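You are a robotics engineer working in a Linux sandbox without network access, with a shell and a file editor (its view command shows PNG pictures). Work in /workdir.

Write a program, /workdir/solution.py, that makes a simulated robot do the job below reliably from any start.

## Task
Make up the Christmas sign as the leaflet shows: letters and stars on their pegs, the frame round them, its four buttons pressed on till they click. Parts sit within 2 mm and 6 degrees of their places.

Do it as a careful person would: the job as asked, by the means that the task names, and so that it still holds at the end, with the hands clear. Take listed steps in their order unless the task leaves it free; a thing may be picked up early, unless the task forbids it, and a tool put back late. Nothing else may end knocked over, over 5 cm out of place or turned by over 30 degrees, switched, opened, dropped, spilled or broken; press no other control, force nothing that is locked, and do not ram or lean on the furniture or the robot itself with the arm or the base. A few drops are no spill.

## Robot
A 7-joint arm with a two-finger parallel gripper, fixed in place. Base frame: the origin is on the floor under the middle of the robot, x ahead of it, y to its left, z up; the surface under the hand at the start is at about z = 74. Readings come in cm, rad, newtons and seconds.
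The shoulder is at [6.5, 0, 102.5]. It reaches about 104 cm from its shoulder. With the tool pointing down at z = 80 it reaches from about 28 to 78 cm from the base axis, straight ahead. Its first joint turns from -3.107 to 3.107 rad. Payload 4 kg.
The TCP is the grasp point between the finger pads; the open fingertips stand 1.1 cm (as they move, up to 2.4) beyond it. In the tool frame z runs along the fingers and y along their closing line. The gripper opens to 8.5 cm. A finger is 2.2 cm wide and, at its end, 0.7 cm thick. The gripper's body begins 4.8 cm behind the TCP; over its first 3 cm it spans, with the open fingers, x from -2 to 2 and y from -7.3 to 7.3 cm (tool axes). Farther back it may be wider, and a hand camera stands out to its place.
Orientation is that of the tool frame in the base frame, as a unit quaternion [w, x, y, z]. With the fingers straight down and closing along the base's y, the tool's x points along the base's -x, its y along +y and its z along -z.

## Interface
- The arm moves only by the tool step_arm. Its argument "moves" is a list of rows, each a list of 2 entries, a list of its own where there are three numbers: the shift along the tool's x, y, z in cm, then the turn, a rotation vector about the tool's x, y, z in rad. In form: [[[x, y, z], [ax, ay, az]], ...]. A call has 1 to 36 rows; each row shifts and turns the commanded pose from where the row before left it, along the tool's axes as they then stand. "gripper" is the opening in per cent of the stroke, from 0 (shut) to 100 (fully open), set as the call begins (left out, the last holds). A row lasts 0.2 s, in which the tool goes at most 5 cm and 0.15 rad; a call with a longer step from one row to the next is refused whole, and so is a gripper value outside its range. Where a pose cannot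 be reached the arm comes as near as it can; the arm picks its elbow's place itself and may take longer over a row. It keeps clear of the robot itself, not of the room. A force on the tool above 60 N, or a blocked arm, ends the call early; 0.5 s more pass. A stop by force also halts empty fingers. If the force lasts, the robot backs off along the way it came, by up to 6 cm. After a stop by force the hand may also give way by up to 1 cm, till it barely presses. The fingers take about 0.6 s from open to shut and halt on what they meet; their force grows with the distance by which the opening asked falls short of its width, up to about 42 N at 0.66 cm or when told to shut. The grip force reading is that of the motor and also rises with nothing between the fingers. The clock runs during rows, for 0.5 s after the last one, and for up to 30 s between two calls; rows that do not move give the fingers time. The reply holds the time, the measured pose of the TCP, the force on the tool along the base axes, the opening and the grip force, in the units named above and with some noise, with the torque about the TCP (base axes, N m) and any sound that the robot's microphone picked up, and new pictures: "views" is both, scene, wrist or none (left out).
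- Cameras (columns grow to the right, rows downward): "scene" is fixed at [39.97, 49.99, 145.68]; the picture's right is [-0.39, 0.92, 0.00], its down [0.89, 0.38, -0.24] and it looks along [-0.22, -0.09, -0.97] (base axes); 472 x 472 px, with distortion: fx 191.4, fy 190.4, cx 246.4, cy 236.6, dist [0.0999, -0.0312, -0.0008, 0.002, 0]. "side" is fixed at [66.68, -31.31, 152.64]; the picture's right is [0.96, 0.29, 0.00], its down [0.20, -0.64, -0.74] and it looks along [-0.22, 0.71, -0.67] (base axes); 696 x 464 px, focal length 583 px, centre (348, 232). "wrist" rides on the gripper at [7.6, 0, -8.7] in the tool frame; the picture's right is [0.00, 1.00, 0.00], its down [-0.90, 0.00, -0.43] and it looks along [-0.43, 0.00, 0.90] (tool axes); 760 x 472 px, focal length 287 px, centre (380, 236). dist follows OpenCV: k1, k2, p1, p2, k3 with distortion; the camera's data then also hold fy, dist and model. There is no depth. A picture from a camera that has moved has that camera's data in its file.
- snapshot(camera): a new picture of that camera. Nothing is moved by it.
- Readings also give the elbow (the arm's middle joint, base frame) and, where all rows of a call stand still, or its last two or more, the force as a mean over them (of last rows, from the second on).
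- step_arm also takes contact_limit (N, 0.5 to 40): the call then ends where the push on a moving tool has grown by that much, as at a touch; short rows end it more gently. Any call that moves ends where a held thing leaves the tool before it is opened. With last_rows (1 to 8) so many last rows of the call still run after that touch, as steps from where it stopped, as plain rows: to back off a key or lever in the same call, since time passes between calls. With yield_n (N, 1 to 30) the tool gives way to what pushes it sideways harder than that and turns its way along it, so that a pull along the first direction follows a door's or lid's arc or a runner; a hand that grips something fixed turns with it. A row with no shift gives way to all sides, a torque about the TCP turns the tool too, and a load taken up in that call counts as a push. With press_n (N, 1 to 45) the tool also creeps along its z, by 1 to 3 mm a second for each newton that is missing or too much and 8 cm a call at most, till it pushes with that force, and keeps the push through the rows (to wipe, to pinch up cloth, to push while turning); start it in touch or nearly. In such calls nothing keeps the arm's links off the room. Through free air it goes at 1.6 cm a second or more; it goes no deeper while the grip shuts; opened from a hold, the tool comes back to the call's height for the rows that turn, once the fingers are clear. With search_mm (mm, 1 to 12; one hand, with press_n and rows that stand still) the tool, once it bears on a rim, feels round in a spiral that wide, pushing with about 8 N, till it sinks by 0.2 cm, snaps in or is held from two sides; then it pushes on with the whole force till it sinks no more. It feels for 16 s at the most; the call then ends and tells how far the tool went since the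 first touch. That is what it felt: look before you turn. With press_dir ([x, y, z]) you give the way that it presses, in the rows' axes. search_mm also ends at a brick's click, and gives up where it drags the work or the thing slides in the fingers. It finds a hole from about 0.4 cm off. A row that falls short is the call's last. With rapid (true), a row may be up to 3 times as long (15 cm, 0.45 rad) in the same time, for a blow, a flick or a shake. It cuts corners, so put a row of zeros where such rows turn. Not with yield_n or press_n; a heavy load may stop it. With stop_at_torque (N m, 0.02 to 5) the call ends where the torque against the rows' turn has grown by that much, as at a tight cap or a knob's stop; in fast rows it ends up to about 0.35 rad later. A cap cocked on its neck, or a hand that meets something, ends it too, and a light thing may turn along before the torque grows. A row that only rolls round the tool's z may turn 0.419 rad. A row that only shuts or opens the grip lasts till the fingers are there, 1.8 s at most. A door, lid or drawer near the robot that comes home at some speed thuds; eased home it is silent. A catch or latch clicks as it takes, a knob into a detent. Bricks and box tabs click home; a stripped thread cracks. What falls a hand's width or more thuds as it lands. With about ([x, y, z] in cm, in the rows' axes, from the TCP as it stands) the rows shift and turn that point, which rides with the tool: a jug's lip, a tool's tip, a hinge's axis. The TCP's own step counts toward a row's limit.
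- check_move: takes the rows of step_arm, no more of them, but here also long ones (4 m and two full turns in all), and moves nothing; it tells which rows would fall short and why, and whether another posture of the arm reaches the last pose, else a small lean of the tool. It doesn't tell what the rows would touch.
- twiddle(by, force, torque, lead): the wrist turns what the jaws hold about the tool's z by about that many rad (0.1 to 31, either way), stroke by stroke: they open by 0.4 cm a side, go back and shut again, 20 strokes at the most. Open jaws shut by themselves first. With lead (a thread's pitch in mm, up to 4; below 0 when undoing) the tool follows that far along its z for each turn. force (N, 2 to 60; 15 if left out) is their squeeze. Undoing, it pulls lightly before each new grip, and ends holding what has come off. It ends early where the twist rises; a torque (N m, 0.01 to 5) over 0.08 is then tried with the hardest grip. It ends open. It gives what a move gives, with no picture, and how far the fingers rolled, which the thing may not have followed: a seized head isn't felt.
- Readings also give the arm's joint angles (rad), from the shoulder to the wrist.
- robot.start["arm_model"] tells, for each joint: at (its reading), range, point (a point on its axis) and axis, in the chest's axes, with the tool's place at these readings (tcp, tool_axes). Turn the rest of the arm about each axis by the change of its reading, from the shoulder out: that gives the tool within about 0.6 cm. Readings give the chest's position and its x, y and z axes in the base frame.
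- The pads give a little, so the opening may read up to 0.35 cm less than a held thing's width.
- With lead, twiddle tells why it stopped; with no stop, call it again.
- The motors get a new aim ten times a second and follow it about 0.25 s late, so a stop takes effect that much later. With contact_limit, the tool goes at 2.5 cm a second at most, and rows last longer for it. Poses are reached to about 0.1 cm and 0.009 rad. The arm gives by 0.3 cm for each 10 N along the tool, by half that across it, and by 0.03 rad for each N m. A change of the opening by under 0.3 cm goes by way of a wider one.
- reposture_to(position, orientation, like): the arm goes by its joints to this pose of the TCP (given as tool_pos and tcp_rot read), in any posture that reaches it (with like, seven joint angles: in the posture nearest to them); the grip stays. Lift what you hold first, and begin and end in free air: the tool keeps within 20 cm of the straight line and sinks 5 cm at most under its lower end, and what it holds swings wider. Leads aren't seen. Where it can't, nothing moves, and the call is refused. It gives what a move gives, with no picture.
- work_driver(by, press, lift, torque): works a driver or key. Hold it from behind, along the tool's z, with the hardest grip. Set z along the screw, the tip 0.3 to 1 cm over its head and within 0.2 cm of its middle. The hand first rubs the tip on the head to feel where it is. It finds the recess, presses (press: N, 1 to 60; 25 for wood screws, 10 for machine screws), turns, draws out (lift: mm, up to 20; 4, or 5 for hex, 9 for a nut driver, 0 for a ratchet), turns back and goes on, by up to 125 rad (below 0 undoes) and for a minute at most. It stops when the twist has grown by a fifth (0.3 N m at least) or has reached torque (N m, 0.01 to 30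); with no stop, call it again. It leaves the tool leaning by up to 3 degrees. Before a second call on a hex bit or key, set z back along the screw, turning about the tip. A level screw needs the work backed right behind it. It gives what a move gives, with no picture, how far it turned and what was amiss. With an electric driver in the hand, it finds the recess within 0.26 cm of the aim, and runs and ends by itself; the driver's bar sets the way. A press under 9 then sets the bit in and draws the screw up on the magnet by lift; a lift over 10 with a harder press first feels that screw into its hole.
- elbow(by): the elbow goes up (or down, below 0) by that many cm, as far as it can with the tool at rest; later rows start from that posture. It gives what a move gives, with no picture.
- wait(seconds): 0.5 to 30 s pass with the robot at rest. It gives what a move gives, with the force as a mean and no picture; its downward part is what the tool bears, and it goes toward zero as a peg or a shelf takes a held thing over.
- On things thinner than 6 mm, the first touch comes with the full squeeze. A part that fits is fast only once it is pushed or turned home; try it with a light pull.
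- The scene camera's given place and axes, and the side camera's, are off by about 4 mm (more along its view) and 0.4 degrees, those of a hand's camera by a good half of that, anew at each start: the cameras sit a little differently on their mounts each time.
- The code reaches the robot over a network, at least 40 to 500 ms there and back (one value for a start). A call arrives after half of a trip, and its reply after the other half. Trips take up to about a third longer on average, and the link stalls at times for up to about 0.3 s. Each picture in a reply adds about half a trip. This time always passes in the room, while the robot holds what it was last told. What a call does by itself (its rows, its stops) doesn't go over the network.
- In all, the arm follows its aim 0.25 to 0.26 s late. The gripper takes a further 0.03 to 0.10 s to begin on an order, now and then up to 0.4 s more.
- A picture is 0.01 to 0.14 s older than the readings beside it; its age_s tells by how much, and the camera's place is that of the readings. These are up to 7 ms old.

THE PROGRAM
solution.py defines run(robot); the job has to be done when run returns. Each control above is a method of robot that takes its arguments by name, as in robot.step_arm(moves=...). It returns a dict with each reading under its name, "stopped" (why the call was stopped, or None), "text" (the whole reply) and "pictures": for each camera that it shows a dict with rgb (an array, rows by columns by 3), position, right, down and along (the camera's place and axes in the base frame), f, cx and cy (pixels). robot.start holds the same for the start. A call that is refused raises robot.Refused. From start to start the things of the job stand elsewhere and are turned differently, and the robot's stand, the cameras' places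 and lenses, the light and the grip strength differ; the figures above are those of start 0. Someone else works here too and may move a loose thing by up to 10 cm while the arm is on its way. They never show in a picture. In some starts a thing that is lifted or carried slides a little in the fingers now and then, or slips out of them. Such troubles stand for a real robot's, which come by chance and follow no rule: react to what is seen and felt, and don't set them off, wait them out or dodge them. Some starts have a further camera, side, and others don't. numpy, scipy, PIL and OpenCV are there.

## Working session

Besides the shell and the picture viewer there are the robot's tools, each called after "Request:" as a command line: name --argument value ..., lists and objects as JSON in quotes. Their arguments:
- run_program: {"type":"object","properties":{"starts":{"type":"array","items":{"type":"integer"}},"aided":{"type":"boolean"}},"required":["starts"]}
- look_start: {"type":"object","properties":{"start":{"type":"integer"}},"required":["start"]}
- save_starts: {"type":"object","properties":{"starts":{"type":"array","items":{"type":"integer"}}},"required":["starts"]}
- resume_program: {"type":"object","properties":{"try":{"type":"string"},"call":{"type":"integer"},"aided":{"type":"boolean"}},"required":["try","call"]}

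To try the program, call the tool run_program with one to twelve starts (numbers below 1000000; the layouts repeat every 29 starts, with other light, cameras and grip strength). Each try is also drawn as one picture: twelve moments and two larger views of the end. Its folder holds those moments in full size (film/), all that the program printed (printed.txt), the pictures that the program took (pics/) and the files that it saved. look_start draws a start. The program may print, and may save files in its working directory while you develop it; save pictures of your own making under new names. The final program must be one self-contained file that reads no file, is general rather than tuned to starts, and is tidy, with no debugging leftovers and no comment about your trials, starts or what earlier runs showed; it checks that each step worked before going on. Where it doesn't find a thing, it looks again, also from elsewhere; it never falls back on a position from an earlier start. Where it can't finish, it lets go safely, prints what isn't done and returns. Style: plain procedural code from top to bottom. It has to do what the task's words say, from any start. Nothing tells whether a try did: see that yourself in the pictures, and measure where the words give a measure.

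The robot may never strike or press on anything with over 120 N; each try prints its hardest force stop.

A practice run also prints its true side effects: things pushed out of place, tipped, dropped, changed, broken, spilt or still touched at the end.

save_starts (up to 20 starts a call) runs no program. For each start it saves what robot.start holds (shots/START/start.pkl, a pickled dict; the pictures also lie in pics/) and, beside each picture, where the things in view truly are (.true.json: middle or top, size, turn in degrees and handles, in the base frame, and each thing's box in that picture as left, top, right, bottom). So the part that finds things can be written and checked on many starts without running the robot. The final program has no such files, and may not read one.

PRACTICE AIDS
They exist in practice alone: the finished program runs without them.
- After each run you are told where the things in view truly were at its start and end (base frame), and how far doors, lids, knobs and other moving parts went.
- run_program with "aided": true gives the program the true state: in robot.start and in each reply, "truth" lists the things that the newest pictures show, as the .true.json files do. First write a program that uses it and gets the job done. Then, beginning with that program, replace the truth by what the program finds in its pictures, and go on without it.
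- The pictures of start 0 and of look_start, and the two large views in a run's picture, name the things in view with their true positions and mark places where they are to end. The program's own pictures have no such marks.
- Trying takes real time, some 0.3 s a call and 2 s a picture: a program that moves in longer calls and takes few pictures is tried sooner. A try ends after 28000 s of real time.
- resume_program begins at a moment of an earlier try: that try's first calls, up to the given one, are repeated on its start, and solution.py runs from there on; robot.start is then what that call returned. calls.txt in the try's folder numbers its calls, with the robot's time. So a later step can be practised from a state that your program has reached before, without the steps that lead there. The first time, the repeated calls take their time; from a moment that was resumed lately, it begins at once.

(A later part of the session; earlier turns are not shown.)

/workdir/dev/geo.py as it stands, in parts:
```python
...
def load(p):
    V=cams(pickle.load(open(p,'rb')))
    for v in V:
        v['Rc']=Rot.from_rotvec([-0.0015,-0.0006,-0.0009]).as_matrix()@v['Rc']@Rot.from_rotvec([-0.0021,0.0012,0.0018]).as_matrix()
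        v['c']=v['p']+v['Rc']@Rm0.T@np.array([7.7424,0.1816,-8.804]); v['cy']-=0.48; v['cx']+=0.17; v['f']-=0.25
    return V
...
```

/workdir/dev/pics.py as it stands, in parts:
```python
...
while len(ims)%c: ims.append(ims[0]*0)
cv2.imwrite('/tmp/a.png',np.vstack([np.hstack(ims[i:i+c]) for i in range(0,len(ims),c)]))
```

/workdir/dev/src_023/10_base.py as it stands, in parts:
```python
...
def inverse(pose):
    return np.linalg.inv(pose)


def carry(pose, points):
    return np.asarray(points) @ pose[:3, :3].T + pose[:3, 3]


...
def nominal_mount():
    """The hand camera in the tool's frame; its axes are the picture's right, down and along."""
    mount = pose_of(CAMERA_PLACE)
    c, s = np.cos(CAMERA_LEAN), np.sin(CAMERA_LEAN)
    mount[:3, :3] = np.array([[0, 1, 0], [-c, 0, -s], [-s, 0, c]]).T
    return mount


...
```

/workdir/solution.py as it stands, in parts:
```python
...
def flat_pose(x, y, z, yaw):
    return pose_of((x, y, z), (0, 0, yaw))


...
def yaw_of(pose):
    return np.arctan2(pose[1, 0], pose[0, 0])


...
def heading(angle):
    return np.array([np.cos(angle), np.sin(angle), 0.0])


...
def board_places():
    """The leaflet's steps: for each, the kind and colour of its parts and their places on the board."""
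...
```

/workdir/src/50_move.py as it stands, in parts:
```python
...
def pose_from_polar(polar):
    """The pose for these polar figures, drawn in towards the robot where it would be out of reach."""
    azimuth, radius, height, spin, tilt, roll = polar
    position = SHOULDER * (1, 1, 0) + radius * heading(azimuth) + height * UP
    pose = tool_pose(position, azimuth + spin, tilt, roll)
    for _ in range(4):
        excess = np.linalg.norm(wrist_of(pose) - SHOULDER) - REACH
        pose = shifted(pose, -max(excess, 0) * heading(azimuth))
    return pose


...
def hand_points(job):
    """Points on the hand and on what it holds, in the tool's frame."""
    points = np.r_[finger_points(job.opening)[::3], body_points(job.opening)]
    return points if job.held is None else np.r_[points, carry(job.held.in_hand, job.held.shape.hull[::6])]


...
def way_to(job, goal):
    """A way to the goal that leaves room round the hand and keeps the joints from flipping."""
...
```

```bash
cd /workdir; sed -n 770,872p solution.py; sed -n 1470,1867p solution.py
```

```text
        pose, (edges,) = fit_edges([view], guess, lambda eye: LEAFLET, "white", LYING, (9, 6, 4, 2))
        if (np.abs(edge_gaps(view, pose, edges)) < 1.6).sum() > 0.7 * len(edges.points):
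            return pose
    return None


def past_hand(job, view):
    """Where the picture shows neither the hand nor the part in it."""
    mask = view.clear.copy()
    if job.held is not None:
        cover(view, mask, carry(view.tool @ job.held.in_hand, job.held.shape.hull[::3]))
    return mask


def bare_board(job, view, board):
    """Where the picture shows the gingham: not behind the hand or the parts on the board."""
    mask = past_hand(job, view)
    for place in job.places:
        if place.filled:
            cover(view, mask, carry(board @ place.pose, place.shape.hull[::3]))
    return mask


def board_marks(job, view, board):
    """How many of the pegs and parts on the board are in sight, and how many of them show where they should."""
    mask, bare, results = past_hand(job, view), bare_board(job, view, board), []
    cloth = project(view, carry(board, GINGHAM[0][::5]))
    cloth = pick(view.maps["warmth"], cloth[pick(bare, cloth) > 0])
    for place in job.places:
        if place.filled and place.shape.radius < 5:
            if pick(mask, project(view, carry(board @ place.pose, place.shape.face))).mean() > 0.6:
                results.append(face_colour(masked(view, mask), place, board @ place.pose) > 0.75)
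        elif not place.filled and place.shape.radius < 5 and len(cloth):
            feet, height = pegs_of(place)
            pixels = project(view, carry(board, feet + (height - 0.3) * UP))
            shown = pick(mask if place.kind == "button" else bare, pixels) > 0
            results += list(pick(view.maps["warmth"], pixels[shown]) > np.median(cloth) + 0.07)
    return len(results), sum(results)


def fit_board(job, view, guess, reaches=(6, 3, 2), loose=1.0):
    """The board's pose near a first guess as this picture has it, with its edges; None if it isn't there."""
    freedom = np.array([1.0, 1.0, 0.03 * loose, 0.001 * loose, 0.001 * loose, 0.1])
    bare = masked(view, bare_board(job, view, guess))
    board, (edges,) = fit_edges([bare], guess, lambda eye: GINGHAM, "white", freedom, reaches)
    in_sight, shown = board_marks(job, view, board)
    needed = 0.4 * (in_sight - 1) if apart(guess, board)[0] < 0.3 else max(0.7 * in_sight, 2)
    if edges.good.sum() < max(25, 0.6 * edges.visible.sum()) or shown < needed:
        return None
    return SimpleNamespace(pose=board, edges=edges, marks=shown, in_sight=in_sight)


def find_gingham(job, view, centre, half):
    """Searches the picture round a centre for the gingham. The pose may be off by some squares or a half turn."""
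    cell, level, mask = 0.25, job.table + BOARD_SIZE[2], past_hand(job, view)
    image, _, places = from_above(view, view.maps["white"], centre, half + 15, level, cell)
    plain = from_above(view, view.maps["plain"] * mask, centre, half + 15, level, cell)[0]

    def pattern(points):
        x, y = points[..., 0] + BOARD_SIZE[0] / 2, BOARD_SIZE[1] / 2 - points[..., 1]
        inside = (x > 0) & (x < BOARD_SIZE[0]) & (y > 0) & (y < BOARD_SIZE[1])
        return inside * (np.sin(np.pi * x / CHECK) + np.sin(np.pi * y / CHECK))

    image = local_contrast(image, plain, 1.5 / cell) * plain
    for guess in match_turned(image, places, cell, pattern, 17.0, np.arange(0, np.pi, 0.045), 0.12, 1):
        pose, (edges,) = fit_edges([masked(view, mask)], shifted(guess, -BOARD_SIZE[2] * UP), lambda eye: GINGHAM,
                                   "white", np.array([1.0, 1.0, 0.3, 0.01, 0.01, 0.1]), (4, 2))
        if edges.good.sum() > 80:
            return pose
    return None


def find_board(job, view, centre, half):
    """Finds the gingham, and tells by the pegs and parts on it just where and which way round the board lies."""
    guess = find_gingham(job, view, centre, half)
    if guess is None:
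        return None
    half_turn = flat_pose(23 * CHECK - BOARD_SIZE[0], BOARD_SIZE[1] - 15 * CHECK, 0, np.pi)
    poses = [way @ pose_of((2 * CHECK * i, 2 * CHECK * j, 0)) for way in (guess, guess @ half_turn)
             for i, j in product(range(-3, 4), range(-3, 4))]
    fitted = fit_board(job, view, max(poses, key=lambda pose: board_marks(job, view, pose)[1]), (3, 2), loose=10)
    return fitted if fitted is not None and fitted.marks >= max(5, 0.7 * fitted.in_sight) else None


def laid_flat(job, pose):
    return flat_pose(pose[0, 3], pose[1, 3], job.table, yaw_of(pose))


def note_clutter(job, view):
    """Strikes from the map of unknown things all cells where this picture shows bare table."""
    smooth = cv2.GaussianBlur(view.maps["white"], (0, 0), 1.2)
    busy = (np.hypot(*np.gradient(smooth)) > 0.15) | (view.maps["plain"] < 0.5)
    busy = cv2.morphologyEx(busy.astype(np.uint8), cv2.MORPH_CLOSE, np.ones((13, 13), np.uint8))
    bare = cv2.dilate(1 - busy, np.ones((7, 7), np.uint8)) * view.clear
    job.clutter = job.clutter[pick(bare, project(view, job.clutter)) == 0]


# ---------------------------------------------------------------- choosing grips

TILTS = (0.0, 0.12, 0.24, -0.15, 0.36, -0.3, 0.48, 0.6, 0.7, 0.8, 0.9)
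STEEP = 0.57                    # cosine of the most that the tool leans when it lays a part down
HOVER = 0.9                     # a part is measured this high over its pegs


# ---------------------------------------------------------------- picking up and laying down

def forget(job, part):
    job.loose = [other for other in job.loose if other is not part]


def lose(job, part, why):
    forget(job, part)
    job.lost_at = part.pose[:3, 3]
    raise Trouble(why)


def lies_otherwise(job, view, part):
    """Whether a close picture shows that a part lies another way up or round; if so, that is noted."""
    forget(job, part)
    other = find_stray(job, [view], part, part.pose[:3, 3], 3)
    found = other is not None and other.rating > 0.62
    job.loose.append(other if found else part)
    return found


def look_again(job, plan):
    """Looks at the part from just over the grip and corrects its pose."""
    part = plan.part
    travel(job, in_reach(shifted(part.pose @ plan.grip, 3.5 * UP)), plan.opening)
    view = take_view(job)
    pose, match, _ = fit_part([view], part, part.pose, LYING, (10, 6, 3, 2))
    fresh, part.fresh = part.fresh, False
    if match < (0.42 if apart(pose, part.pose)[0] < 0.1 else 0.62):
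        if part.kind == "button" and lies_otherwise(job, view, part):
            raise Trouble("the part lies otherwise than it seemed")
        if fresh and face_colour(view, part, part.pose) > 0.7:
            return
        lose(job, part, "the part isn't where it was")
    if not part.shape.turns:
        pose = pose @ flat_pose(0, 0, 0, yaw_of(inverse(pose) @ part.pose))
    moved, part.pose = apart(pose, part.pose), pose
    if moved[0] > 0.6 or moved[1] > 0.2:
        raise Trouble("the part lies otherwise than it seemed")


def pick_up(job, plan):
    """Grips the part and lifts it."""
    look_again(job, plan)
    part, goal = plan.part, plan.part.pose @ plan.grip
    job.failed_grips.append(goal)
    settle_at(job, shifted(goal, 1.8 * UP), (0, 0, 0), tolerance=0.12)
    shortfall = step_to(job, goal, (0, 0, 0), 0.45, contact_limit=6)[2]
    if shortfall > (1.1 if part.kind == "button" else 0.5):
        raise Trouble("a finger met something beside the part")
    send(job, [], rest=3, opening=0.0)
    if abs(job.opening - plan.width + 0.1) > 0.45:
        send(job, [], rest=3, opening=max(job.opening + 0.6, plan.opening))
        lose(job, part, "the fingers didn't close on the part")
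    job.failed_grips.pop()
    forget(job, part)
    in_hand = inverse(plan.grip)
    in_hand[::2, 3] = (inverse(job.tool) @ part.pose)[::2, 3]
    job.held = SimpleNamespace(kind=part.kind, colour=part.colour, shape=part.shape, in_hand=in_hand,
                               sure=slope_of(part.pose) < 0.01, misses=0, firm=shortfall < 0.5)
    rise(job, 2.5)


def drag_clear(job, part, way, tool):
    """Slides a part away from what hems it in, with the shut fingertips on its top."""
    travel(job, shifted(tool, 2.5 * UP), 0.0)
    settle_at(job, shifted(tool, 1.0 * UP), (0, 0, 0), tolerance=0.12)
    lower(job, 1.3, 0.2, 2.5)
    pressing = dict(press_n=4, press_dir=(-job.aim[2, :3]).tolist())
    send(job, [job.aim] * 4 + line_to(job.aim, shifted(job.aim, way), 0.3), **pressing)
    rise(job, 2.5)
    forget(job, part)
    job.failed_grips, job.lost_at = [], part.pose[:3, 3] + way


def as_sunk(view, pose, guess):
    """A button's outline doesn't tell how far off it is. Along the line of sight, this gives the pose that is
    most nearly straight under or over the guess."""
    middle, spread = 0.8 * UP, np.array([0.05, 0.05, 0.3])
    sight = unit((carry(pose, middle) - view.camera[:3, 3]) / spread)
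    offset = (carry(pose, middle) - carry(guess, middle)) / spread
    return shifted(pose, -(offset @ sight) * sight * spread)


def look_in_hand(job, view):
    """Measures how the part sits between the fingers, and tells whether that worked.

    It may have slid there or, unless it's a button, swung.
    """
    held, view = job.held, past_like_parts(job, view)
    swings, freedom = ([0.0], SUNK) if held.kind == "button" else (np.arange(-0.6, 0.61, 0.1), SLID)
    upright = inverse(tool_pose((0, 0, 0), 0, tool_angles(view.tool)[1]))
    pivot, guess = view.tool @ pose_of((0, 0, finger_tip(job.opening) - 0.5)) @ upright, view.tool @ held.in_hand
    pose, match, _ = fit_part([view], held, guess, GRIPPED, (6, 3, 2), pivot)
    starts = [pose]
    if match < 0.8:
        slides = product(np.arange(-1.5, 1.6, 0.15), np.arange(-1.2, 0.7, 0.2), swings)
        poses = pivot @ np.array([pose_of((x, 0, z), (0, swing, 0)) for x, z, swing in slides]) @ inverse(pivot) @ guess
        edges = seen_edges(held.shape, held.colour, carry(inverse(guess), view.camera[:3, 3]))
        starts += list(best_guesses(view, edges, held.colour, poses, 0.12, 3))
    fits = [fit_part([view], held, start, freedom, (6, 3, 2), pivot) for start in starts]
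    ratings = [fit[1] - 0.07 * np.linalg.norm((fit[0] - guess)[:2, 3]) for fit in fits]
    slid, slid_match = fits[np.argmax(ratings)][0], max(ratings)
    differs = (held.shape.radius > 5 or apart(pose, guess)[0] > 0.15) and apart(slid, pose)[0] > 0.25
    if slid_match > match + (-0.03 if differs else 0.1) or not held.sure:
        pose, match = slid, slid_match
    if held.kind == "button":
        pose = as_sunk(view, pose, guess)
    if match < 0.4 or (held.kind == "button" and apart(pose, guess)[0] > 0.5):
        return False
    held.in_hand, held.sure = inverse(view.tool) @ pose, True
    return True


def let_go(job, play, way):
    """Opens the fingers by some play and draws them off along a way."""
    job.held = None
    send(job, [], rest=3, opening=job.opening + play)
    rise(job, 3.0, way, rest=2, picture=True)


def put_down(job):
    """Lays the held part on a free spot of the table, well within reach; one that had tipped over is set up."""
    held, options = job.held, []
    as_held = pose_of(turn=turn_of(tool_pose((0, 0, 0), 0.0) @ held.in_hand))
    lies = [(0.0, np.eye(4) if held.shape.righting is None else held.shape.righting), (8.0, np.eye(4)), (16.0, as_held)]
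    spots = job.spots + [shifted(a, (b - a)[:3, 3] / 2) for a, b in zip(job.spots, job.spots[3:])]
    for spot, yaw, (cost, lie) in product(spots, np.arange(12) * np.pi / 6, lies):
        pose = spot @ flat_pose(0, 0, 0, yaw) @ lie
        tool, hull = pose @ inverse(held.in_hand), carry(pose, held.shape.hull[::3])
        lift = job.table - min(hull[:, 2].min(), carry(tool, finger_points(job.opening + 0.5))[:, 2].min() - 0.1)
        tool = shifted(tool, lift * UP)
        if tool[2, 2] < -STEEP and within_reach(tool, 3.5):
            cost += 2 * max(2.5 - clearance(job, hull), 0) + strain(tool) + clutter_under(job, hull)
            cost += 0.05 * abs(np.linalg.norm((spot[:3, 3] - SHOULDER)[:2]) - 55)
            if not options or cost < min(options)[0]:
                options.append((cost + crowding(job, tool, job.opening + 0.5, 0.0), len(options), tool))
    if not options:
        raise Trouble("there's no place to lay the part down")
    goal = min(options)[2]
    travel(job, shifted(goal, 3.0 * UP))
    step_to(job, goal, (0, 0, 0), 0.3, contact_limit=4)
    job.lost_at = carry(job.tool, held.in_hand[:3, 3])
    let_go(job, 0.5, -job.tool[:3, 2])


# ---------------------------------------------------------------- mounting

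# Where a hole is tried beside the measured place after each miss.
FEELING = 0.11 * np.array([(0, 0, 0), (0, 0, 0), (1, 0, 0), (-1, 0, 0), (0, 1, 0), (0, -1, 0)])


def line_up(job, place):
    """Holds the part over its place and measures both in one picture. Gives the tool's pose that seats it, or None.

    A part that is no better to be seen after a new grip gets one try as it was gripped.
    """
    located, by_feel = False, job.hard_to_see and job.held.sure and not job.held.misses
    for leeway in (droop_of(place.shape), 0.0, 0.0, 0.0, 0.0):
        cost, turn = best_seating(job, place, job.held.in_hand, job.opening)
        if cost > 8:
            return None
        goal = seated_tool(job, place, turn, job.held.in_hand)[0]
        travel(job, in_reach(shifted(goal, (entry_height(place) + HOVER + leeway) * UP)))
        view = take_view(job)
        if not (look_in_hand(job, view) or by_feel):
            job.hard_to_see = True
            return None
        if carry(inverse(job.held.in_hand), finger_points(job.opening))[:, 2].min() < -0.15:
            return None     # the fingertips would meet the board before the part does
        fitted = fit_board(job, view, job.board)
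        if fitted is not None:
            job.board = laid_flat(job, fitted.pose)
        elif not located:
            rise(job, 3.0)
            locate_board(job)
            located = True
            continue
        seat = seated_tool(job, place, turn, job.held.in_hand)[0]
        if not leeway and seat is not None and apart(seat, goal)[0] < 0.6 and apart(seat, goal)[1] < 0.07:
            return seat
    return None


def poke(job, goal, point):
    """One step down that puts a hole on its peg. Tells how hard the part then bears on something, less what
    friction explains."""
    step_to(job, goal, point)
    return job.force[2] - 0.5 * np.linalg.norm(job.force[:2])


def thread_strip(job, goal, entry):
    """Gets a strip's two holes on their posts, the one farther from the hand first.

    The lap joints have next to no play. So each strip is kept to the outside of its posts, and each end of an
    upper strip is eased past the one under it in turn.
    """
    holes = carry(job.held.in_hand, np.c_[job.held.shape.holes, [0.0, 0.0]])
    near, far = sorted(holes, key=np.linalg.norm)
    way = carry(goal, near) - carry(goal, far)
    outward = unit(np.cross(UP, way) * (np.cross(UP, way) @ (goal - job.board)[:3, 3]))

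    def slanted(far_height, near_height, along=0.0, aside=0.0):
        slant = pose_of(carry(goal, far), (near_height - far_height) * np.cross(way, UP) / (way @ way))
        return shifted(slant @ pose_of(-carry(goal, far)) @ goal, far_height * UP + along * unit(way) + aside * outward)

    def load_on_far_end():
        twist = 100 * np.array(job.reply["torque"]) - np.cross(job.tool[:3, :3] @ near, job.force)
        return twist @ np.cross(UP, way) / (way @ way)

    settle_at(job, slanted(entry + 0.3, entry + 1.2), far)
    unloaded = load_on_far_end()
    poke(job, slanted(entry - 0.45, entry + 0.45), far)
    if load_on_far_end() - unloaded > 0.7 + 0.4 * np.linalg.norm(job.force[:2]):
        raise Trouble("the strip's far end missed its post")
    step_to(job, slanted(entry - 0.6, entry + 0.3), near)
    if poke(job, slanted(entry - 0.75, entry - 0.35), near) > 3:
        raise Trouble("the strip's near end missed its post")
    if job.held.shape.tab[1] > 0:
        for stage in ((0.75, 1.1, 0.13), (0.25, 0.85, 0.13), (0.2, 0.8, -0.13), (0.15, 0.3, -0.13)):
            step_to(job, slanted(*stage, aside=0.13), near, 0.3, contact_limit=12)
    for _ in range(3):
        height = step_to(job, slanted(0, 0, 0, 0.15), near, 0.35, contact_limit=10)[2]
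        if height < 0.18:
            break
        sways = (0.12, 0.25, 0.25, 0.12, 0.0, -0.12, -0.25, -0.25, -0.12, 0.0)
        send(job, [slanted(height - 0.13, height - 0.13, along, 0.22) for along in sways], rest=2)


def clicked(job):
    return "snap" in job.sounds.split("pop")[-1]


def click_home(job):
    """Pushes a button on in small steps till it clicks, and takes the push off again."""
    for _ in range(8):
        if clicked(job) or job.force[2] > 22 or not lower(job, 0.2, 0.1, 15):
            break
    if job.force[2] > 4:
        rise(job, 0.03 * job.force[2])
    if not clicked(job):
        raise Trouble("the button didn't click")


def set_on_pegs(job, place, goal):
    """Lowers the held part onto its pegs, lets go, and makes sure that it sits."""
    goal = shifted(goal, FEELING[job.held.misses])
    entry, middle = entry_height(place), job.held.in_hand[:3, 3]
    job.sounds = ""
    if place.kind.endswith("strip"):
        thread_strip(job, goal, entry)
    else:
        settle_at(job, shifted(goal, (entry + 0.27) * UP), middle)
        if poke(job, shifted(goal, (entry - 0.35) * UP), middle) > 3:
            raise Trouble("the part missed its pegs")
        step_to(job, goal, middle, 0.25, contact_limit=10)
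    if job.tool[2, 3] - goal[2, 3] > (0.55 if place.kind == "button" else 0.33):
        raise Trouble("the part didn't go down on its pegs")
    if place.kind == "button":
        click_home(job)
    let_go(job, 0.7, UP)
    if not (sits(job, [take_view(job)], place) or clicked(job) or inspect(job, place)):
        job.lost_at = (job.board @ place.pose)[:3, 3]
        raise Trouble("the part doesn't sit in its place")


def sits(job, views, place):
    """Whether the pictures show the part seated in its place."""
    seat = job.board @ place.pose
    pose, match, _ = fit_part(views, place, seat, SEATED, (6, 3, 2))
    return match > 0.55 and np.abs(carry(pose, place.shape.face) - carry(seat, place.shape.face)).max() < 0.4


def inspect(job, place):
    """Takes a second look at a place, from two sides."""
    views = close_views(job, (job.board @ place.pose)[:3, 3], place.shape.radius)
    check_board(job, views)
    return sits(job, views, place)


# ---------------------------------------------------------------- the job

ATTEMPTS = 20


def fetch(job, place):
    """Finds a part for the place and picks it up; where no grip will seat it, any grip is taken."""
    if job.lost_at is not None or not parts_for(job, place):
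        near, job.lost_at = job.lost_at, None
        search_for(job, place, near)
    plan = plan_for(job, place) or plan_for(job, place, just_up=True)
    if plan is None:
        job.vain_searches += 1
        raise Trouble("no such part is in sight and within reach")
    failures = sum(solid_distance(plan.part.shape, carry(inverse(plan.part.pose), grip[:3, 3])) < 3
                   for grip in job.failed_grips)
    hemmed_in = plan.tightness > 2 and plan.tightness + 2.5 * failures > 7.5 and not over_board(job, plan.part.pose)
    drag = plan_drag(job, plan.part) if hemmed_in else None
    if drag is not None and (failures > 1 or plan.part.pose[2, 3] < job.table + 0.5):
        drag_clear(job, plan.part, *drag)
        raise Trouble("it lay too near other things for a grip")
    pick_up(job, plan)


def fit_to_mount(held):
    """Whether the grip is worth a try. A button that has missed may have swung, which the picture doesn't show."""
    return held.firm and held.shape.righting is None and held.misses < (2 if held.kind == "button" else len(FEELING))


def fill(job, place):
    """Puts a part in its place, trying anew whenever a step goes wrong."""
    job.vain_searches, job.hard_to_see = 0, False
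    for _ in range(ATTEMPTS):
        try:
            if job.held is None:
                fetch(job, place)
            goal = line_up(job, place) if fit_to_mount(job.held) else None
            if goal is None:
                put_down(job)
                continue
            set_on_pegs(job, place, goal)
            place.filled = True
            return
        except Trouble as trouble:
            print(f"{place.colour} {place.kind}: {trouble}")
            if job.held is not None:
                job.held.misses += 1
            back_off(job)
        if job.vain_searches == 2:
            break
    raise Trouble(f"The {place.colour} {place.kind} could not be mounted.")


def back_off(job):
    """Takes the hand, with what it holds, straight up off the pegs."""
    try:
        if job.tool[2, 3] < job.table + 10:
            rise(job, 2.4)
    except Trouble as trouble:
        print(trouble)


def empty_places(job, places, spot, radius):
    """Those of the places round a spot in which neither of two pictures shows the part."""
    views = close_views(job, spot, radius)
    check_board(job, views)
    return [place for place in places if max(face_colour(view, place, job.board @ place.pose) for view in views) < 0.6]


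def check_sign(job):
    """Looks the finished sign over and puts back what has come off."""
    for place in empty_places(job, job.places, job.board[:3, 3], 12):
        spot = (job.board @ place.pose)[:3, 3]
        if empty_places(job, [place], spot, place.shape.radius):
            place.filled, job.lost_at = False, spot
            fill(job, place)


def make_sign(job, steps):
    if has_flipped(job) or abs(job.reply["joint angles"][2]) > 0.6 or abs(spin_of(job.tool)) > 2.3:
        unwind(job)
    rise(job, max(TABLE + 33 - job.aim[2, 3], 0), step=4.0, opening=STROKE)
    calibrate(job)
    survey(job)
    for step in steps:
        if step[0].kind == "H" and pair_cost(job, *step[::-1]) + 0.7 < pair_cost(job, *step):
            step.reverse()
        for place in step:
            fill(job, place)
    check_sign(job)


def stand_clear(job):
    """Lays down what is still held and takes the hand up."""
    try:
        if job.held is not None:
            put_down(job)
        rise(job, max(job.table + 20 - job.aim[2, 3], 0), step=3.0)
    except (Trouble, job.robot.Refused) as trouble:
        print(trouble)


def run(robot):
    steps = board_places()
    places = [place for step in steps for place in step]
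    job = SimpleNamespace(robot=robot, mount=nominal_mount(), table=TABLE, board=None, leaflet=None, held=None,
                          places=places, loose=[], spots=[], failed_grips=[], lost_at=None, sounds="",
                          peg_tops=np.concatenate([feet + height * UP for feet, height in map(pegs_of, places)]))
    note_reply(job, robot.start)
    job.aim = job.tool.copy()
    try:
        make_sign(job, steps)
    except (Trouble, robot.Refused) as trouble:
        print(trouble)
    stand_clear(job)
    undone = [f"{place.colour} {place.kind}" for place in places if not place.filled]
    print("Not done: " + ", ".join(undone) if undone else "The sign is made up.")
```

```bash
cd /workdir; cat > dev/track.py <<'E'
import sys,glob,json,cv2,numpy as np
d=sys.argv[1]; cx,cy,yaw=map(float,sys.argv[2].split(',')); lo,hi=map(int,sys.argv[3].split(','))
ims=[]
for f in sorted(glob.glob(f'/workdir/runs/{d}/pics/*_wrist.json')):
    n=int(f.split('/')[-1][:3])
    if not lo<=n<=hi: continue
    j=json.load(open(f)); im=cv2.imread(f[:-4]+'png')
    R=np.array([j['right'],j['down'],j['along']]).T; p=np.array(j['position'])
    a=np.radians(yaw); u=np.arange(-22,22,0.2); v=np.arange(17,-17,-0.2); U,V=np.meshgrid(u,v)
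    P=np.stack([cx+U*np.cos(a)-V*np.sin(a),cy+U*np.sin(a)+V*np.cos(a),np.full(U.shape,75.8)],-1)
    L=(P-p)@R; z=np.maximum(L[...,2],.5)
    o=cv2.remap(im,(j['cx']+j['f']*L[...,0]/z).astype('f4'),(j['cy']+j['f']*L[...,1]/z).astype('f4'),1)
    if (o[38:132,40:180].max(-1)>0).mean()<0.3: continue
    cv2.rectangle(o,(40,38),(180,132),(0,255,0),1); cv2.putText(o,str(n),(4,18),0,0.6,(0,255,255),2); ims.append(o)
c=7
while len(ims)%c: ims.append(ims[0]*0)
cv2.imwrite('/tmp/a.png',np.vstack([np.hstack(ims[i:i+c]) for i in range(0,len(ims),c)]))
print(len(ims))
E
python3 dev/track.py 026_start62 46,42.5,-47 0,300
```

```text
56
```

View /tmp/a.png

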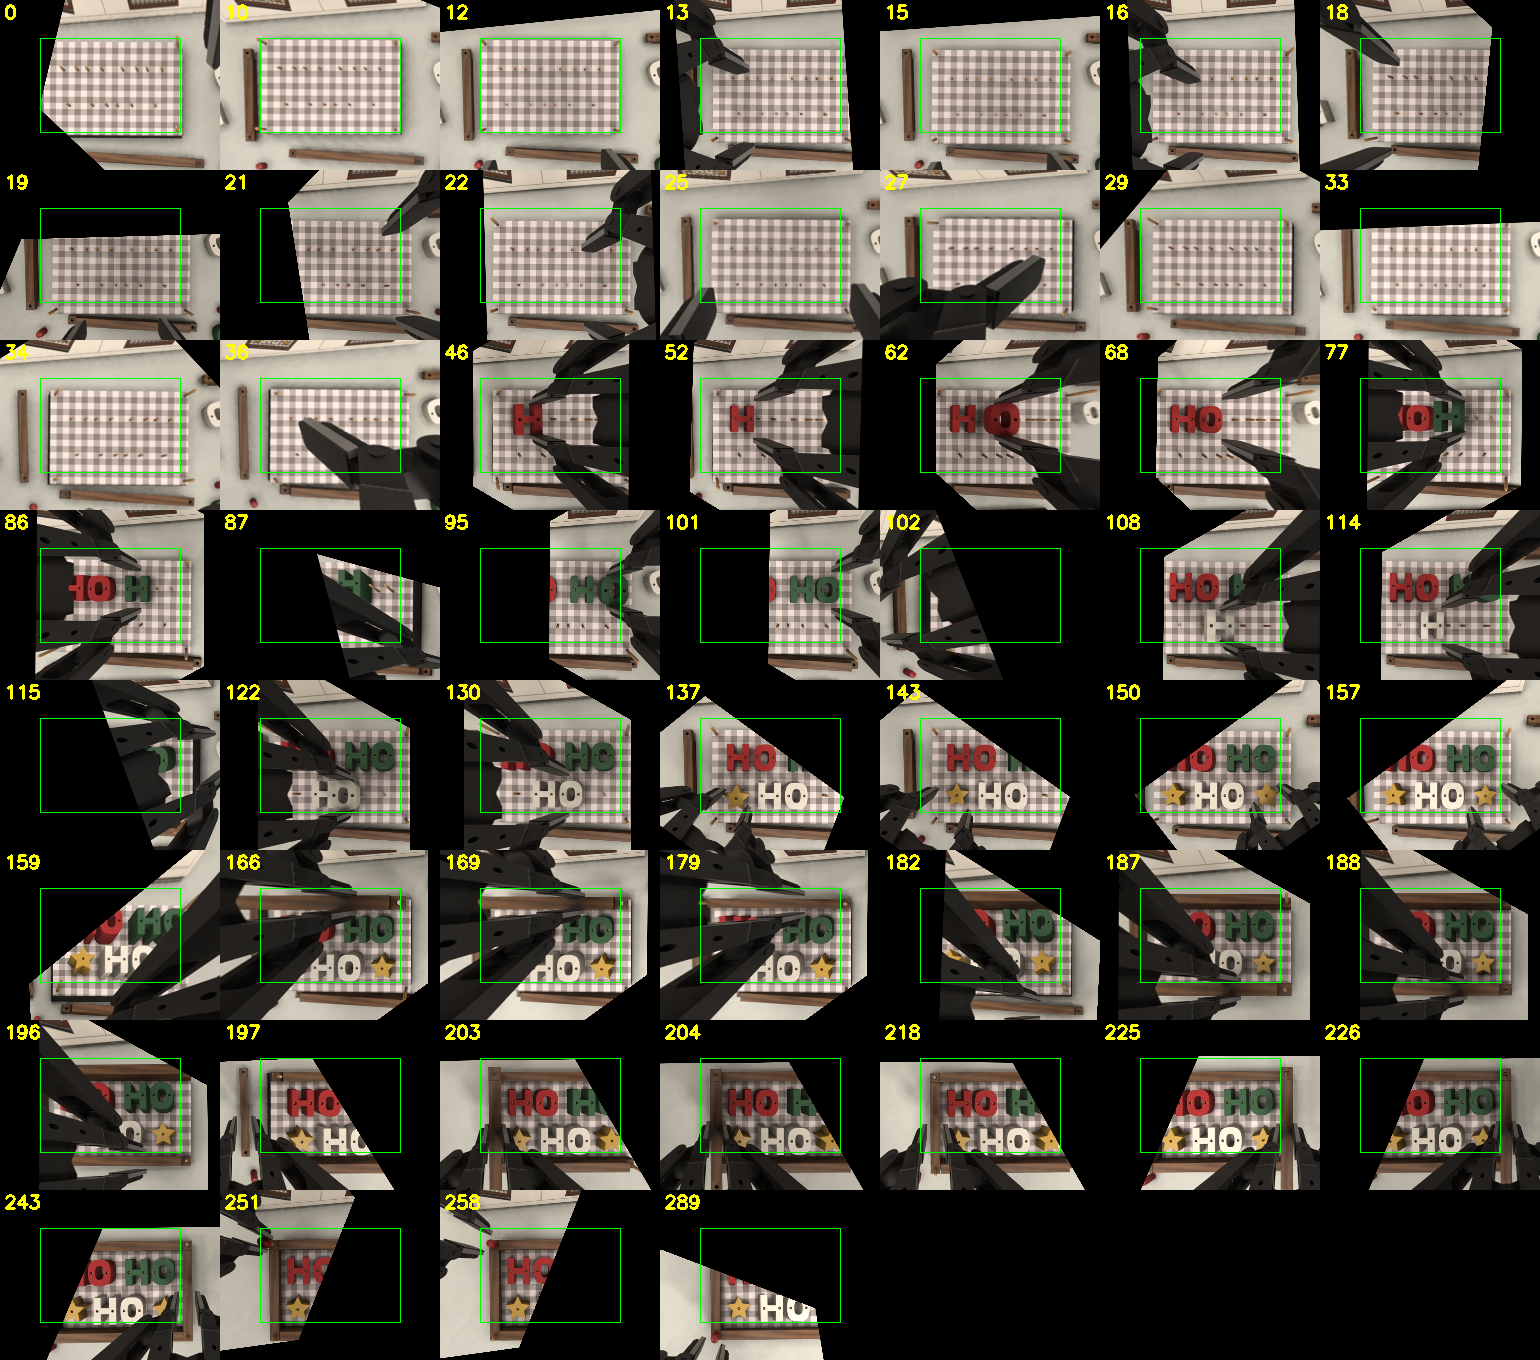

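```bash
cd /workdir; cat > /tmp/h.py <<'E'
import json,numpy as np,sys
sys.path.insert(0,'/workdir'); import solution as S
T=[]
for n in (12,13):
    j=json.load(open(f'runs/026_start62/pics/{n:03d}_wrist.json')); c=np.eye(4); c[:3,:3]=np.array([j['right'],j['down'],j['along']]).T; c[:3,3]=j['position']
    u,_,v=np.linalg.svd(c[:3,:3]); c[:3,:3]=u@v
    T.append(c@S.inverse(S.nominal_mount()))
from types import SimpleNamespace as N
job=N(held=None,opening=8.5,table=74.0,leaflet=None,aim=T[0])
path=[T[0]]+S.way_to(job,T[1])
print('lowest hand point along the way', min(S.carry(p,S.hand_points(job))[:,2].min() for p in path), 'post tops', 74+1.8+2.1)
E
python3 /tmp/h.py
python3 - <<'E'
import cv2,glob,numpy as np
ims=[]
for s in (87,89,158,159,128,136,62,64,66,67,69,74):
    fs=sorted(glob.glob(f'/workdir/runs/026_start{s}/pics/*_wrist.png'))
    im=cv2.imread(fs[-1])[0:380,130:630].copy()
    cv2.putText(im,str(s),(4,26),0,0.9,(0,255,255),2); ims.append(im)
cv2.imwrite('/tmp/a.png',np.vstack([np.hstack(ims[i:i+3]) for i in range(0,12,3)]))
E
```

```text
lowest hand point along the way 83.64338307818808 post tops 77.89999999999999
```

View /tmp/a.png

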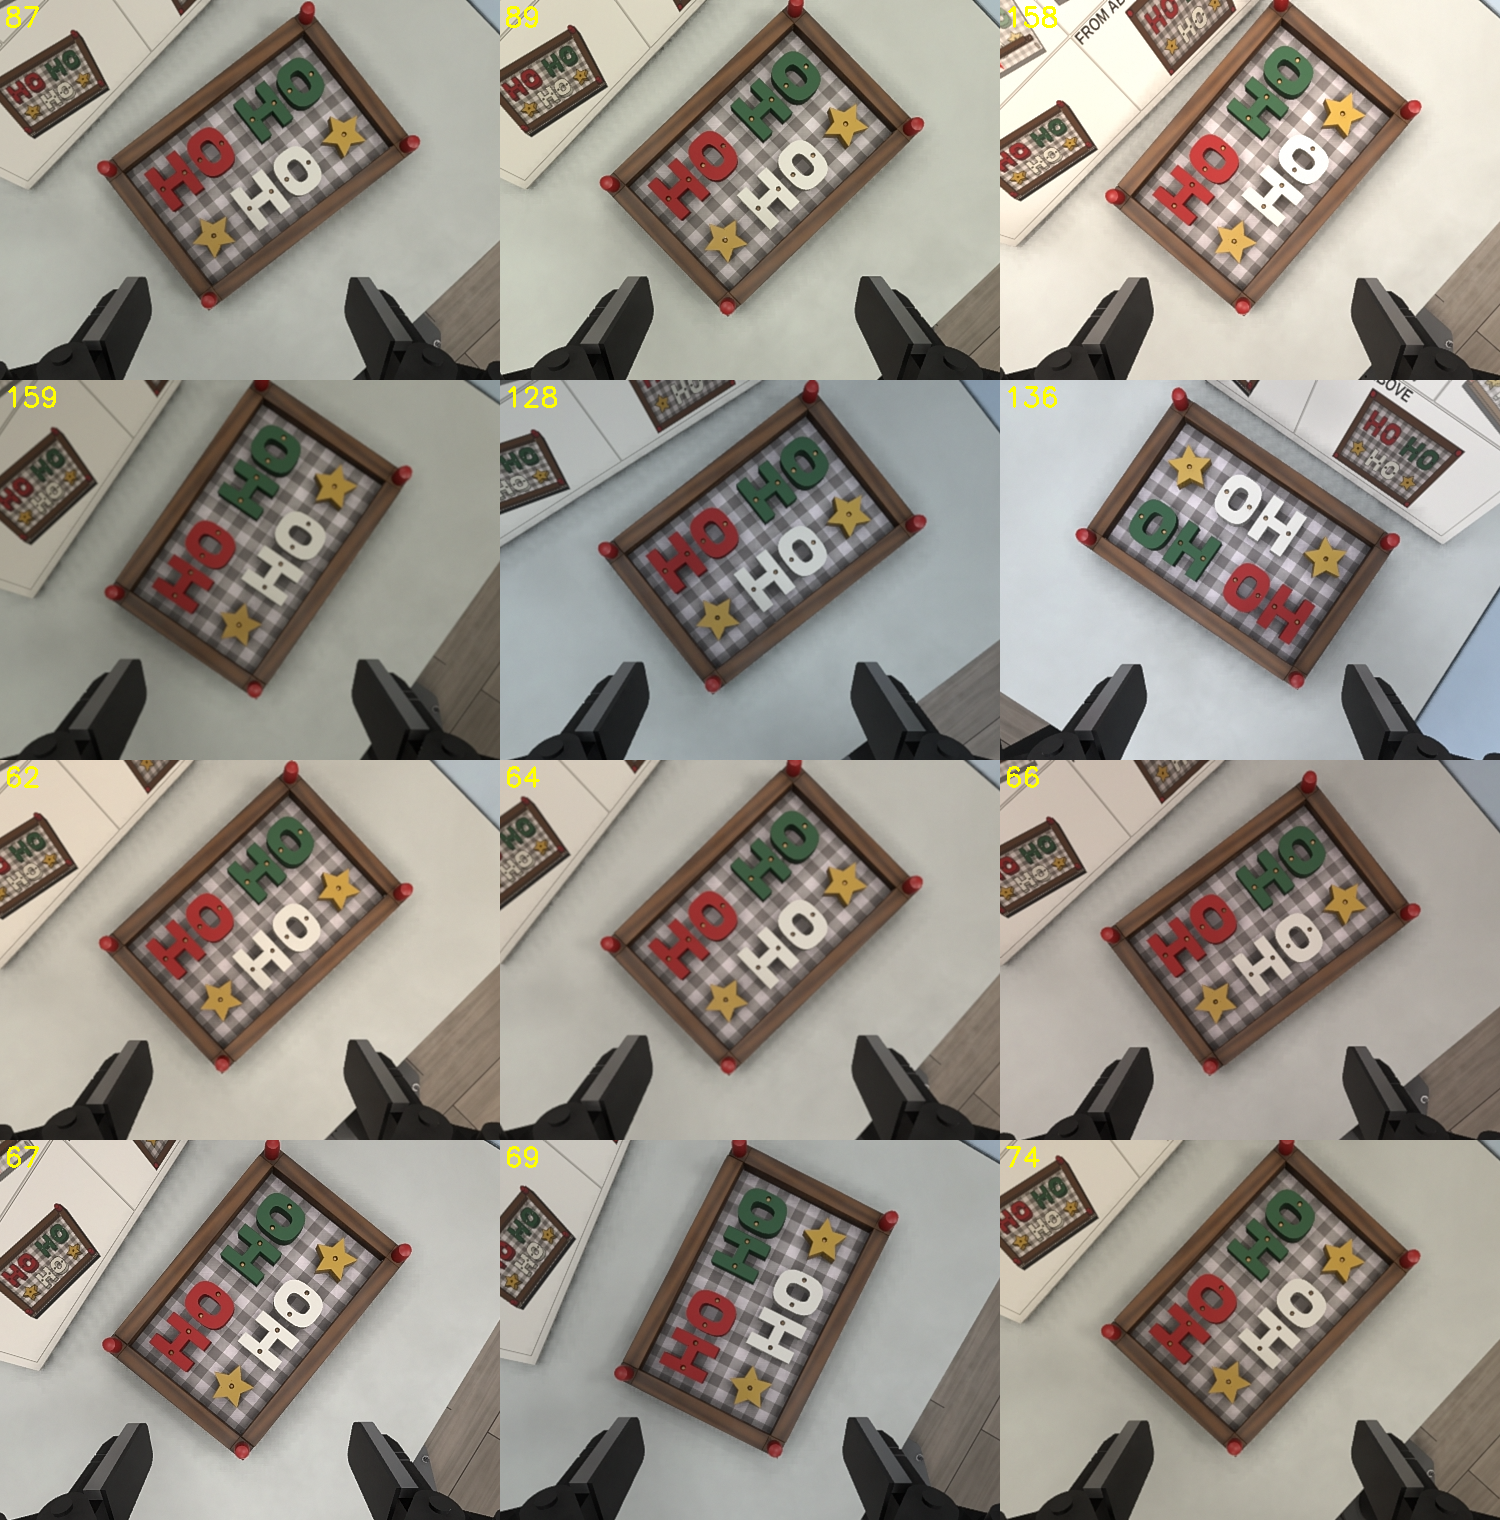

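```bash
cd /workdir; cat > dev/t35.py <<'E'
import numpy as np,sys
sys.path.insert(0,'/workdir'); import solution as S
# order: board, rH rO gH gO wH wO star star long short long short b b b  (x y yaw); all z read 76.4 / 77.8
D={87:"49.2 45.7 -50 46.6 54.5 -51 49.8 50.7 -50 54.2 45.3 129 57.4 41.4 -50 44.8 45.3 -51 48.0 41.5 -50 41.1 50.3 -50 51.9 36.5 165 42.6 40.2 -50 40.9 55.8 40 55.9 51.2 130 57.5 35.6 40 47.5 61.3 0 34.3 50.3 0 50.9 30.1 0",
89:"46.7 43.0 -44 43.1 51.5 -44 46.7 48.1 -45 51.7 43.2 -44 55.2 39.7 -44 42.4 42.2 136 46.0 38.7 -44 37.7 46.5 100 50.3 34.6 28 40.7 36.9 136 37.3 52.2 46 52.7 49.2 136 56.0 33.9 46 43.3 58.3 0 62.0 40.1 0 31.3 46.0 0",
158:"56.3 44.7 -44 52.7 53.2 -44 56.3 49.7 136 61.3 44.8 136 64.9 41.4 135 52.0 43.8 -44 55.6 40.4 -44 47.8 48.0 -116 60.0 36.3 27 50.3 38.5 -44 46.9 53.8 46 62.3 50.9 -44 65.7 35.6 46 40.9 47.6 0 59.8 29.4 0 52.9 60.0 0",
159:"56.4 35.8 -44 52.9 44.3 136 56.4 40.8 136 61.4 36.0 136 65.0 32.5 136 52.1 35.0 135 55.7 31.5 -44 47.6 39.5 28 60.1 26.9 171 50.4 29.6 -44 47.1 45.0 46 62.4 42.0 136 65.8 26.7 46 41.0 38.8 0 71.8 32.8 0 53.1 51.1 0",
128:"38.8 41.0 -44 35.2 49.4 -44 38.8 46.0 -44 43.9 41.2 -44 47.5 37.7 136 34.6 40.1 136 38.2 36.6 136 29.9 44.3 101 42.8 32.6 -43 32.9 34.7 136 29.4 50.0 47 44.8 47.2 136 48.3 31.9 46 23.4 43.8 0 42.4 25.7 0 35.3 56.2 0",
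136:"53.8 31.8 133 57.0 23.2 -47 53.6 26.8 -47 48.8 31.8 133 45.3 35.5 133 58.1 32.5 133 54.7 36.1 133 50.5 40.8 -10 62.6 28.0 -83 60.0 37.7 -47 62.8 22.3 43 47.5 25.9 -47 44.8 41.3 43 69.0 28.2 0 38.5 35.4 0 51.0 47.2 0",
62:"45.8 39.1 -46 42.6 47.7 -46 46.0 44.1 -46 50.9 39.1 134 54.3 35.5 134 41.5 38.4 134 45.0 34.8 -46 37.0 42.9 98 49.2 30.5 26 52.1 45.0 134 36.8 48.6 44 39.6 33.1 -46 54.9 29.6 44 30.6 42.6 0 48.7 23.7 0 43.0 54.5 0",
64:"49.2 36.9 -49 46.4 45.7 -49 49.7 41.9 131 54.2 36.6 130 57.5 32.8 131 44.9 36.5 130 48.1 32.7 131 40.7 41.4 23 52.3 28.2 -50 42.7 31.3 -49 40.7 46.8 41 55.8 42.5 -49 57.7 27.0 41 34.1 41.3 0 51.2 21.4 0 47.2 52.5 0",
66:"42.7 43.8 -47 39.5 52.4 -47 42.9 48.8 133 47.7 43.7 -47 51.1 40.1 -47 38.4 43.1 -47 41.7 39.5 133 34.3 47.9 -47 46.2 34.9 -119 36.4 37.9 -47 51.6 34.3 43 49.0 49.7 -47 33.7 53.4 43 27.4 47.5 0 45.3 28.3 0 40.0 59.2 0",
67:"56.0 30.9 -53 53.7 39.9 127 56.7 35.9 128 61.0 30.4 127 64.0 26.4 -53 51.6 30.7 127 54.7 26.8 -53 47.8 35.9 19 58.4 21.6 163 49.2 25.7 -53 48.0 41.4 -143 62.8 36.2 127 63.9 20.6 37 54.9 46.6 0 57.2 15.3 0 41.2 36.1 0",
69:"55.9 28.1 -41 51.9 36.4 -41 55.7 33.1 138 60.9 28.5 -41 64.6 25.1 -41 51.6 27.1 -41 55.4 23.7 139 47.2 31.1 -113 59.8 19.6 103 50.2 21.6 139 46.1 36.8 49 61.6 34.6 -41 65.7 19.4 48 40.4 30.3 0 71.4 25.9 0 51.8 43.2 0",
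74:"51.1 40.4 -46 47.7 48.9 -46 51.2 45.4 -45 56.1 40.4 -46 59.6 36.8 -46 46.8 39.6 -46 50.3 36.1 134 42.7 44.0 -118 54.8 31.8 -45 44.9 34.3 -46 41.9 49.7 45 57.3 46.4 -46 60.3 31.0 44 35.8 43.7 0 66.4 37.0 0 48.1 55.7 0"}
K=[("H","red"),("O","red"),("H","green"),("O","green"),("H","white"),("O","white"),("star",0),("star",0),("long strip",0),("short strip",0),("long strip",0),("short strip",0)]+[("button",0)]*3
P=[p for s in S.board_places() for p in s]
for s,t in D.items():
    a=np.array(t.split(),float).reshape(-1,3); best=None
    for dy in np.arange(-.5,.51,.05):   # the board's turn is given to whole degrees
        B=S.flat_pose(a[0,0],a[0,1],0,np.radians(a[0,2]+dy)); E=[]
        for (k,c),(x,y,w) in zip(K,a[1:]):
            q=np.array([x,y,0.])
            if k=='star': q-=0.229*S.heading(np.radians(w+90))
            l=S.carry(S.inverse(B),q)[:2]
            p=min((p for p in P if p.kind==k and c in(0,p.colour)),key=lambda p:np.linalg.norm(p.pose[:2,3]-l))
            per=360/p.shape.turns if p.shape.turns else None
            da=0 if per is None else abs((w-a[0,2]-np.degrees(S.yaw_of(p.pose))+per/2)%per-per/2)
            E.append((np.linalg.norm(p.pose[:2,3]-l),da))
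        E=np.array(E)
        if best is None or (E[:,0]**2).sum()<(best[:,0]**2).sum(): best=E
    print(s,'worst %.1f mm (%s), %.0f deg'%(10*best[:,0].max(),K[best[:,0].argmax()][0],best[:,1].max()))
E
python3 dev/t35.py; md5sum solution.py dev/solution_026.py runs/026_start74/solution.py; grep -n "open(\|pickle\|import os\|truth" solution.py; grep -n "#" solution.py | grep -v "^.*# ----" | cut -c1-150
```

```text
87 worst 0.8 mm (button), 1 deg
89 worst 1.2 mm (button), 1 deg
158 worst 0.8 mm (star), 1 deg
159 worst 0.9 mm (short strip), 1 deg
128 worst 1.2 mm (star), 1 deg
136 worst 0.7 mm (H), 1 deg
62 worst 1.0 mm (long strip), 0 deg
64 worst 1.0 mm (star), 1 deg
66 worst 0.9 mm (button), 0 deg
67 worst 1.2 mm (short strip), 1 deg
69 worst 0.8 mm (O), 1 deg
74 worst 1.0 mm (long strip), 1 deg
8ecadeca222b76d6c30b0d44770366a6  solution.py
8ecadeca222b76d6c30b0d44770366a6  dev/solution_026.py
8ecadeca222b76d6c30b0d44770366a6  runs/026_start74/solution.py
18:TABLE = 74.0                    # the table's height, refined when the camera is calibrated
21:REACH = 73.1                    # farthest that the wrist is sent from the shoulder
22:FREE_SECTOR = (-2.4, 1.0)       # directions in which the raised arm is well clear of the robot's mast
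25:CLEAR_HEIGHT = 5.5              # things are carried this high over the table
28:CHECK = 1.25                    # side of a gingham square
29:THICK = 1.2                     # of letters, stars and strips
172:GRID = 0.04                     # cell of the distance tables
254:    # A button's glossy top may mirror the light, so its colour is judged all over its body.
282:LUMP = make_shape(oval(1.0, 1.0, count=24), height=1.1, turns=0)    # stands for a button that lies askew
591:# How far a fit may shift a part along its x, y, z and turn it about them.
870:STEEP = 0.57                    # cosine of the most that the tool leans when it lays a part down
871:HOVER = 0.9                     # a part is measured this high over its pegs
888:        # An upright pad lies between two points; a tilted one would ride up on them, so it takes one point.
892:    # A strip is held so that the camera has one of its holes in sight.
1309:# The camera's height, and the hand's spin and tilt.
1619:# Where a hole is tried beside the measured place after each miss.
1640:            return None     # the fingertips would meet the board before the part does
```

```bash
cd /workdir; cat > dev/spot.py <<'E'
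import sys,glob,json,cv2,numpy as np
# spot.py RUN x,y half lo,hi out : flattened crops of a table spot
d=sys.argv[1]; cx,cy=map(float,sys.argv[2].split(',')); h=float(sys.argv[3]); lo,hi=map(int,sys.argv[4].split(','))
ims=[]
for f in sorted(glob.glob(f'/workdir/runs/{d}/pics/*_wrist.json')):
    n=int(f.split('/')[-1][:3])
    if not lo<=n<=hi: continue
    j=json.load(open(f)); im=cv2.imread(f[:-4]+'png')
    R=np.array([j['right'],j['down'],j['along']]).T; p=np.array(j['position'])
    u=np.linspace(-h,h,150); U,V=np.meshgrid(u,-u)
    P=np.stack([cx+U,cy+V,np.full(U.shape,74.7)],-1)
    L=(P-p)@R; z=np.maximum(L[...,2],.5)
    o=cv2.remap(im,(j['cx']+j['f']*L[...,0]/z).astype('f4'),(j['cy']+j['f']*L[...,1]/z).astype('f4'),1)
    if (o[55:95,55:95].max(-1)>60).mean()<0.5: continue
    cv2.drawMarker(o,(75,75),(0,255,0),0,6); cv2.putText(o,str(n),(4,16),0,0.55,(0,255,255),2); ims.append(o)
c=10
while len(ims)%c: ims.append(ims[0]*0)
cv2.imwrite(sys.argv[5],np.vstack([np.hstack(ims[i:i+c]) for i in range(0,len(ims),c)]))
E
python3 dev/spot.py 026_start66 55.9,22.5 12 0,70 /tmp/s1.png
python3 dev/spot.py 026_start128 34,18 12 0,330 /tmp/s2.png
python3 dev/spot.py 026_start128 13.8,63.6 12 0,330 /tmp/s3.png
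python3 - <<'E'
import cv2,numpy as np
a=[cv2.imread(f'/tmp/s{i}.png') for i in (1,2,3)]
g=np.full((12,1500,3),255,np.uint8)
cv2.imwrite('/tmp/a.png',np.vstack([a[0],g,a[1],g,a[2]])); print([x.shape for x in a])
E
```

```text
[(300, 1500, 3), (600, 1500, 3), (300, 1500, 3)]
```

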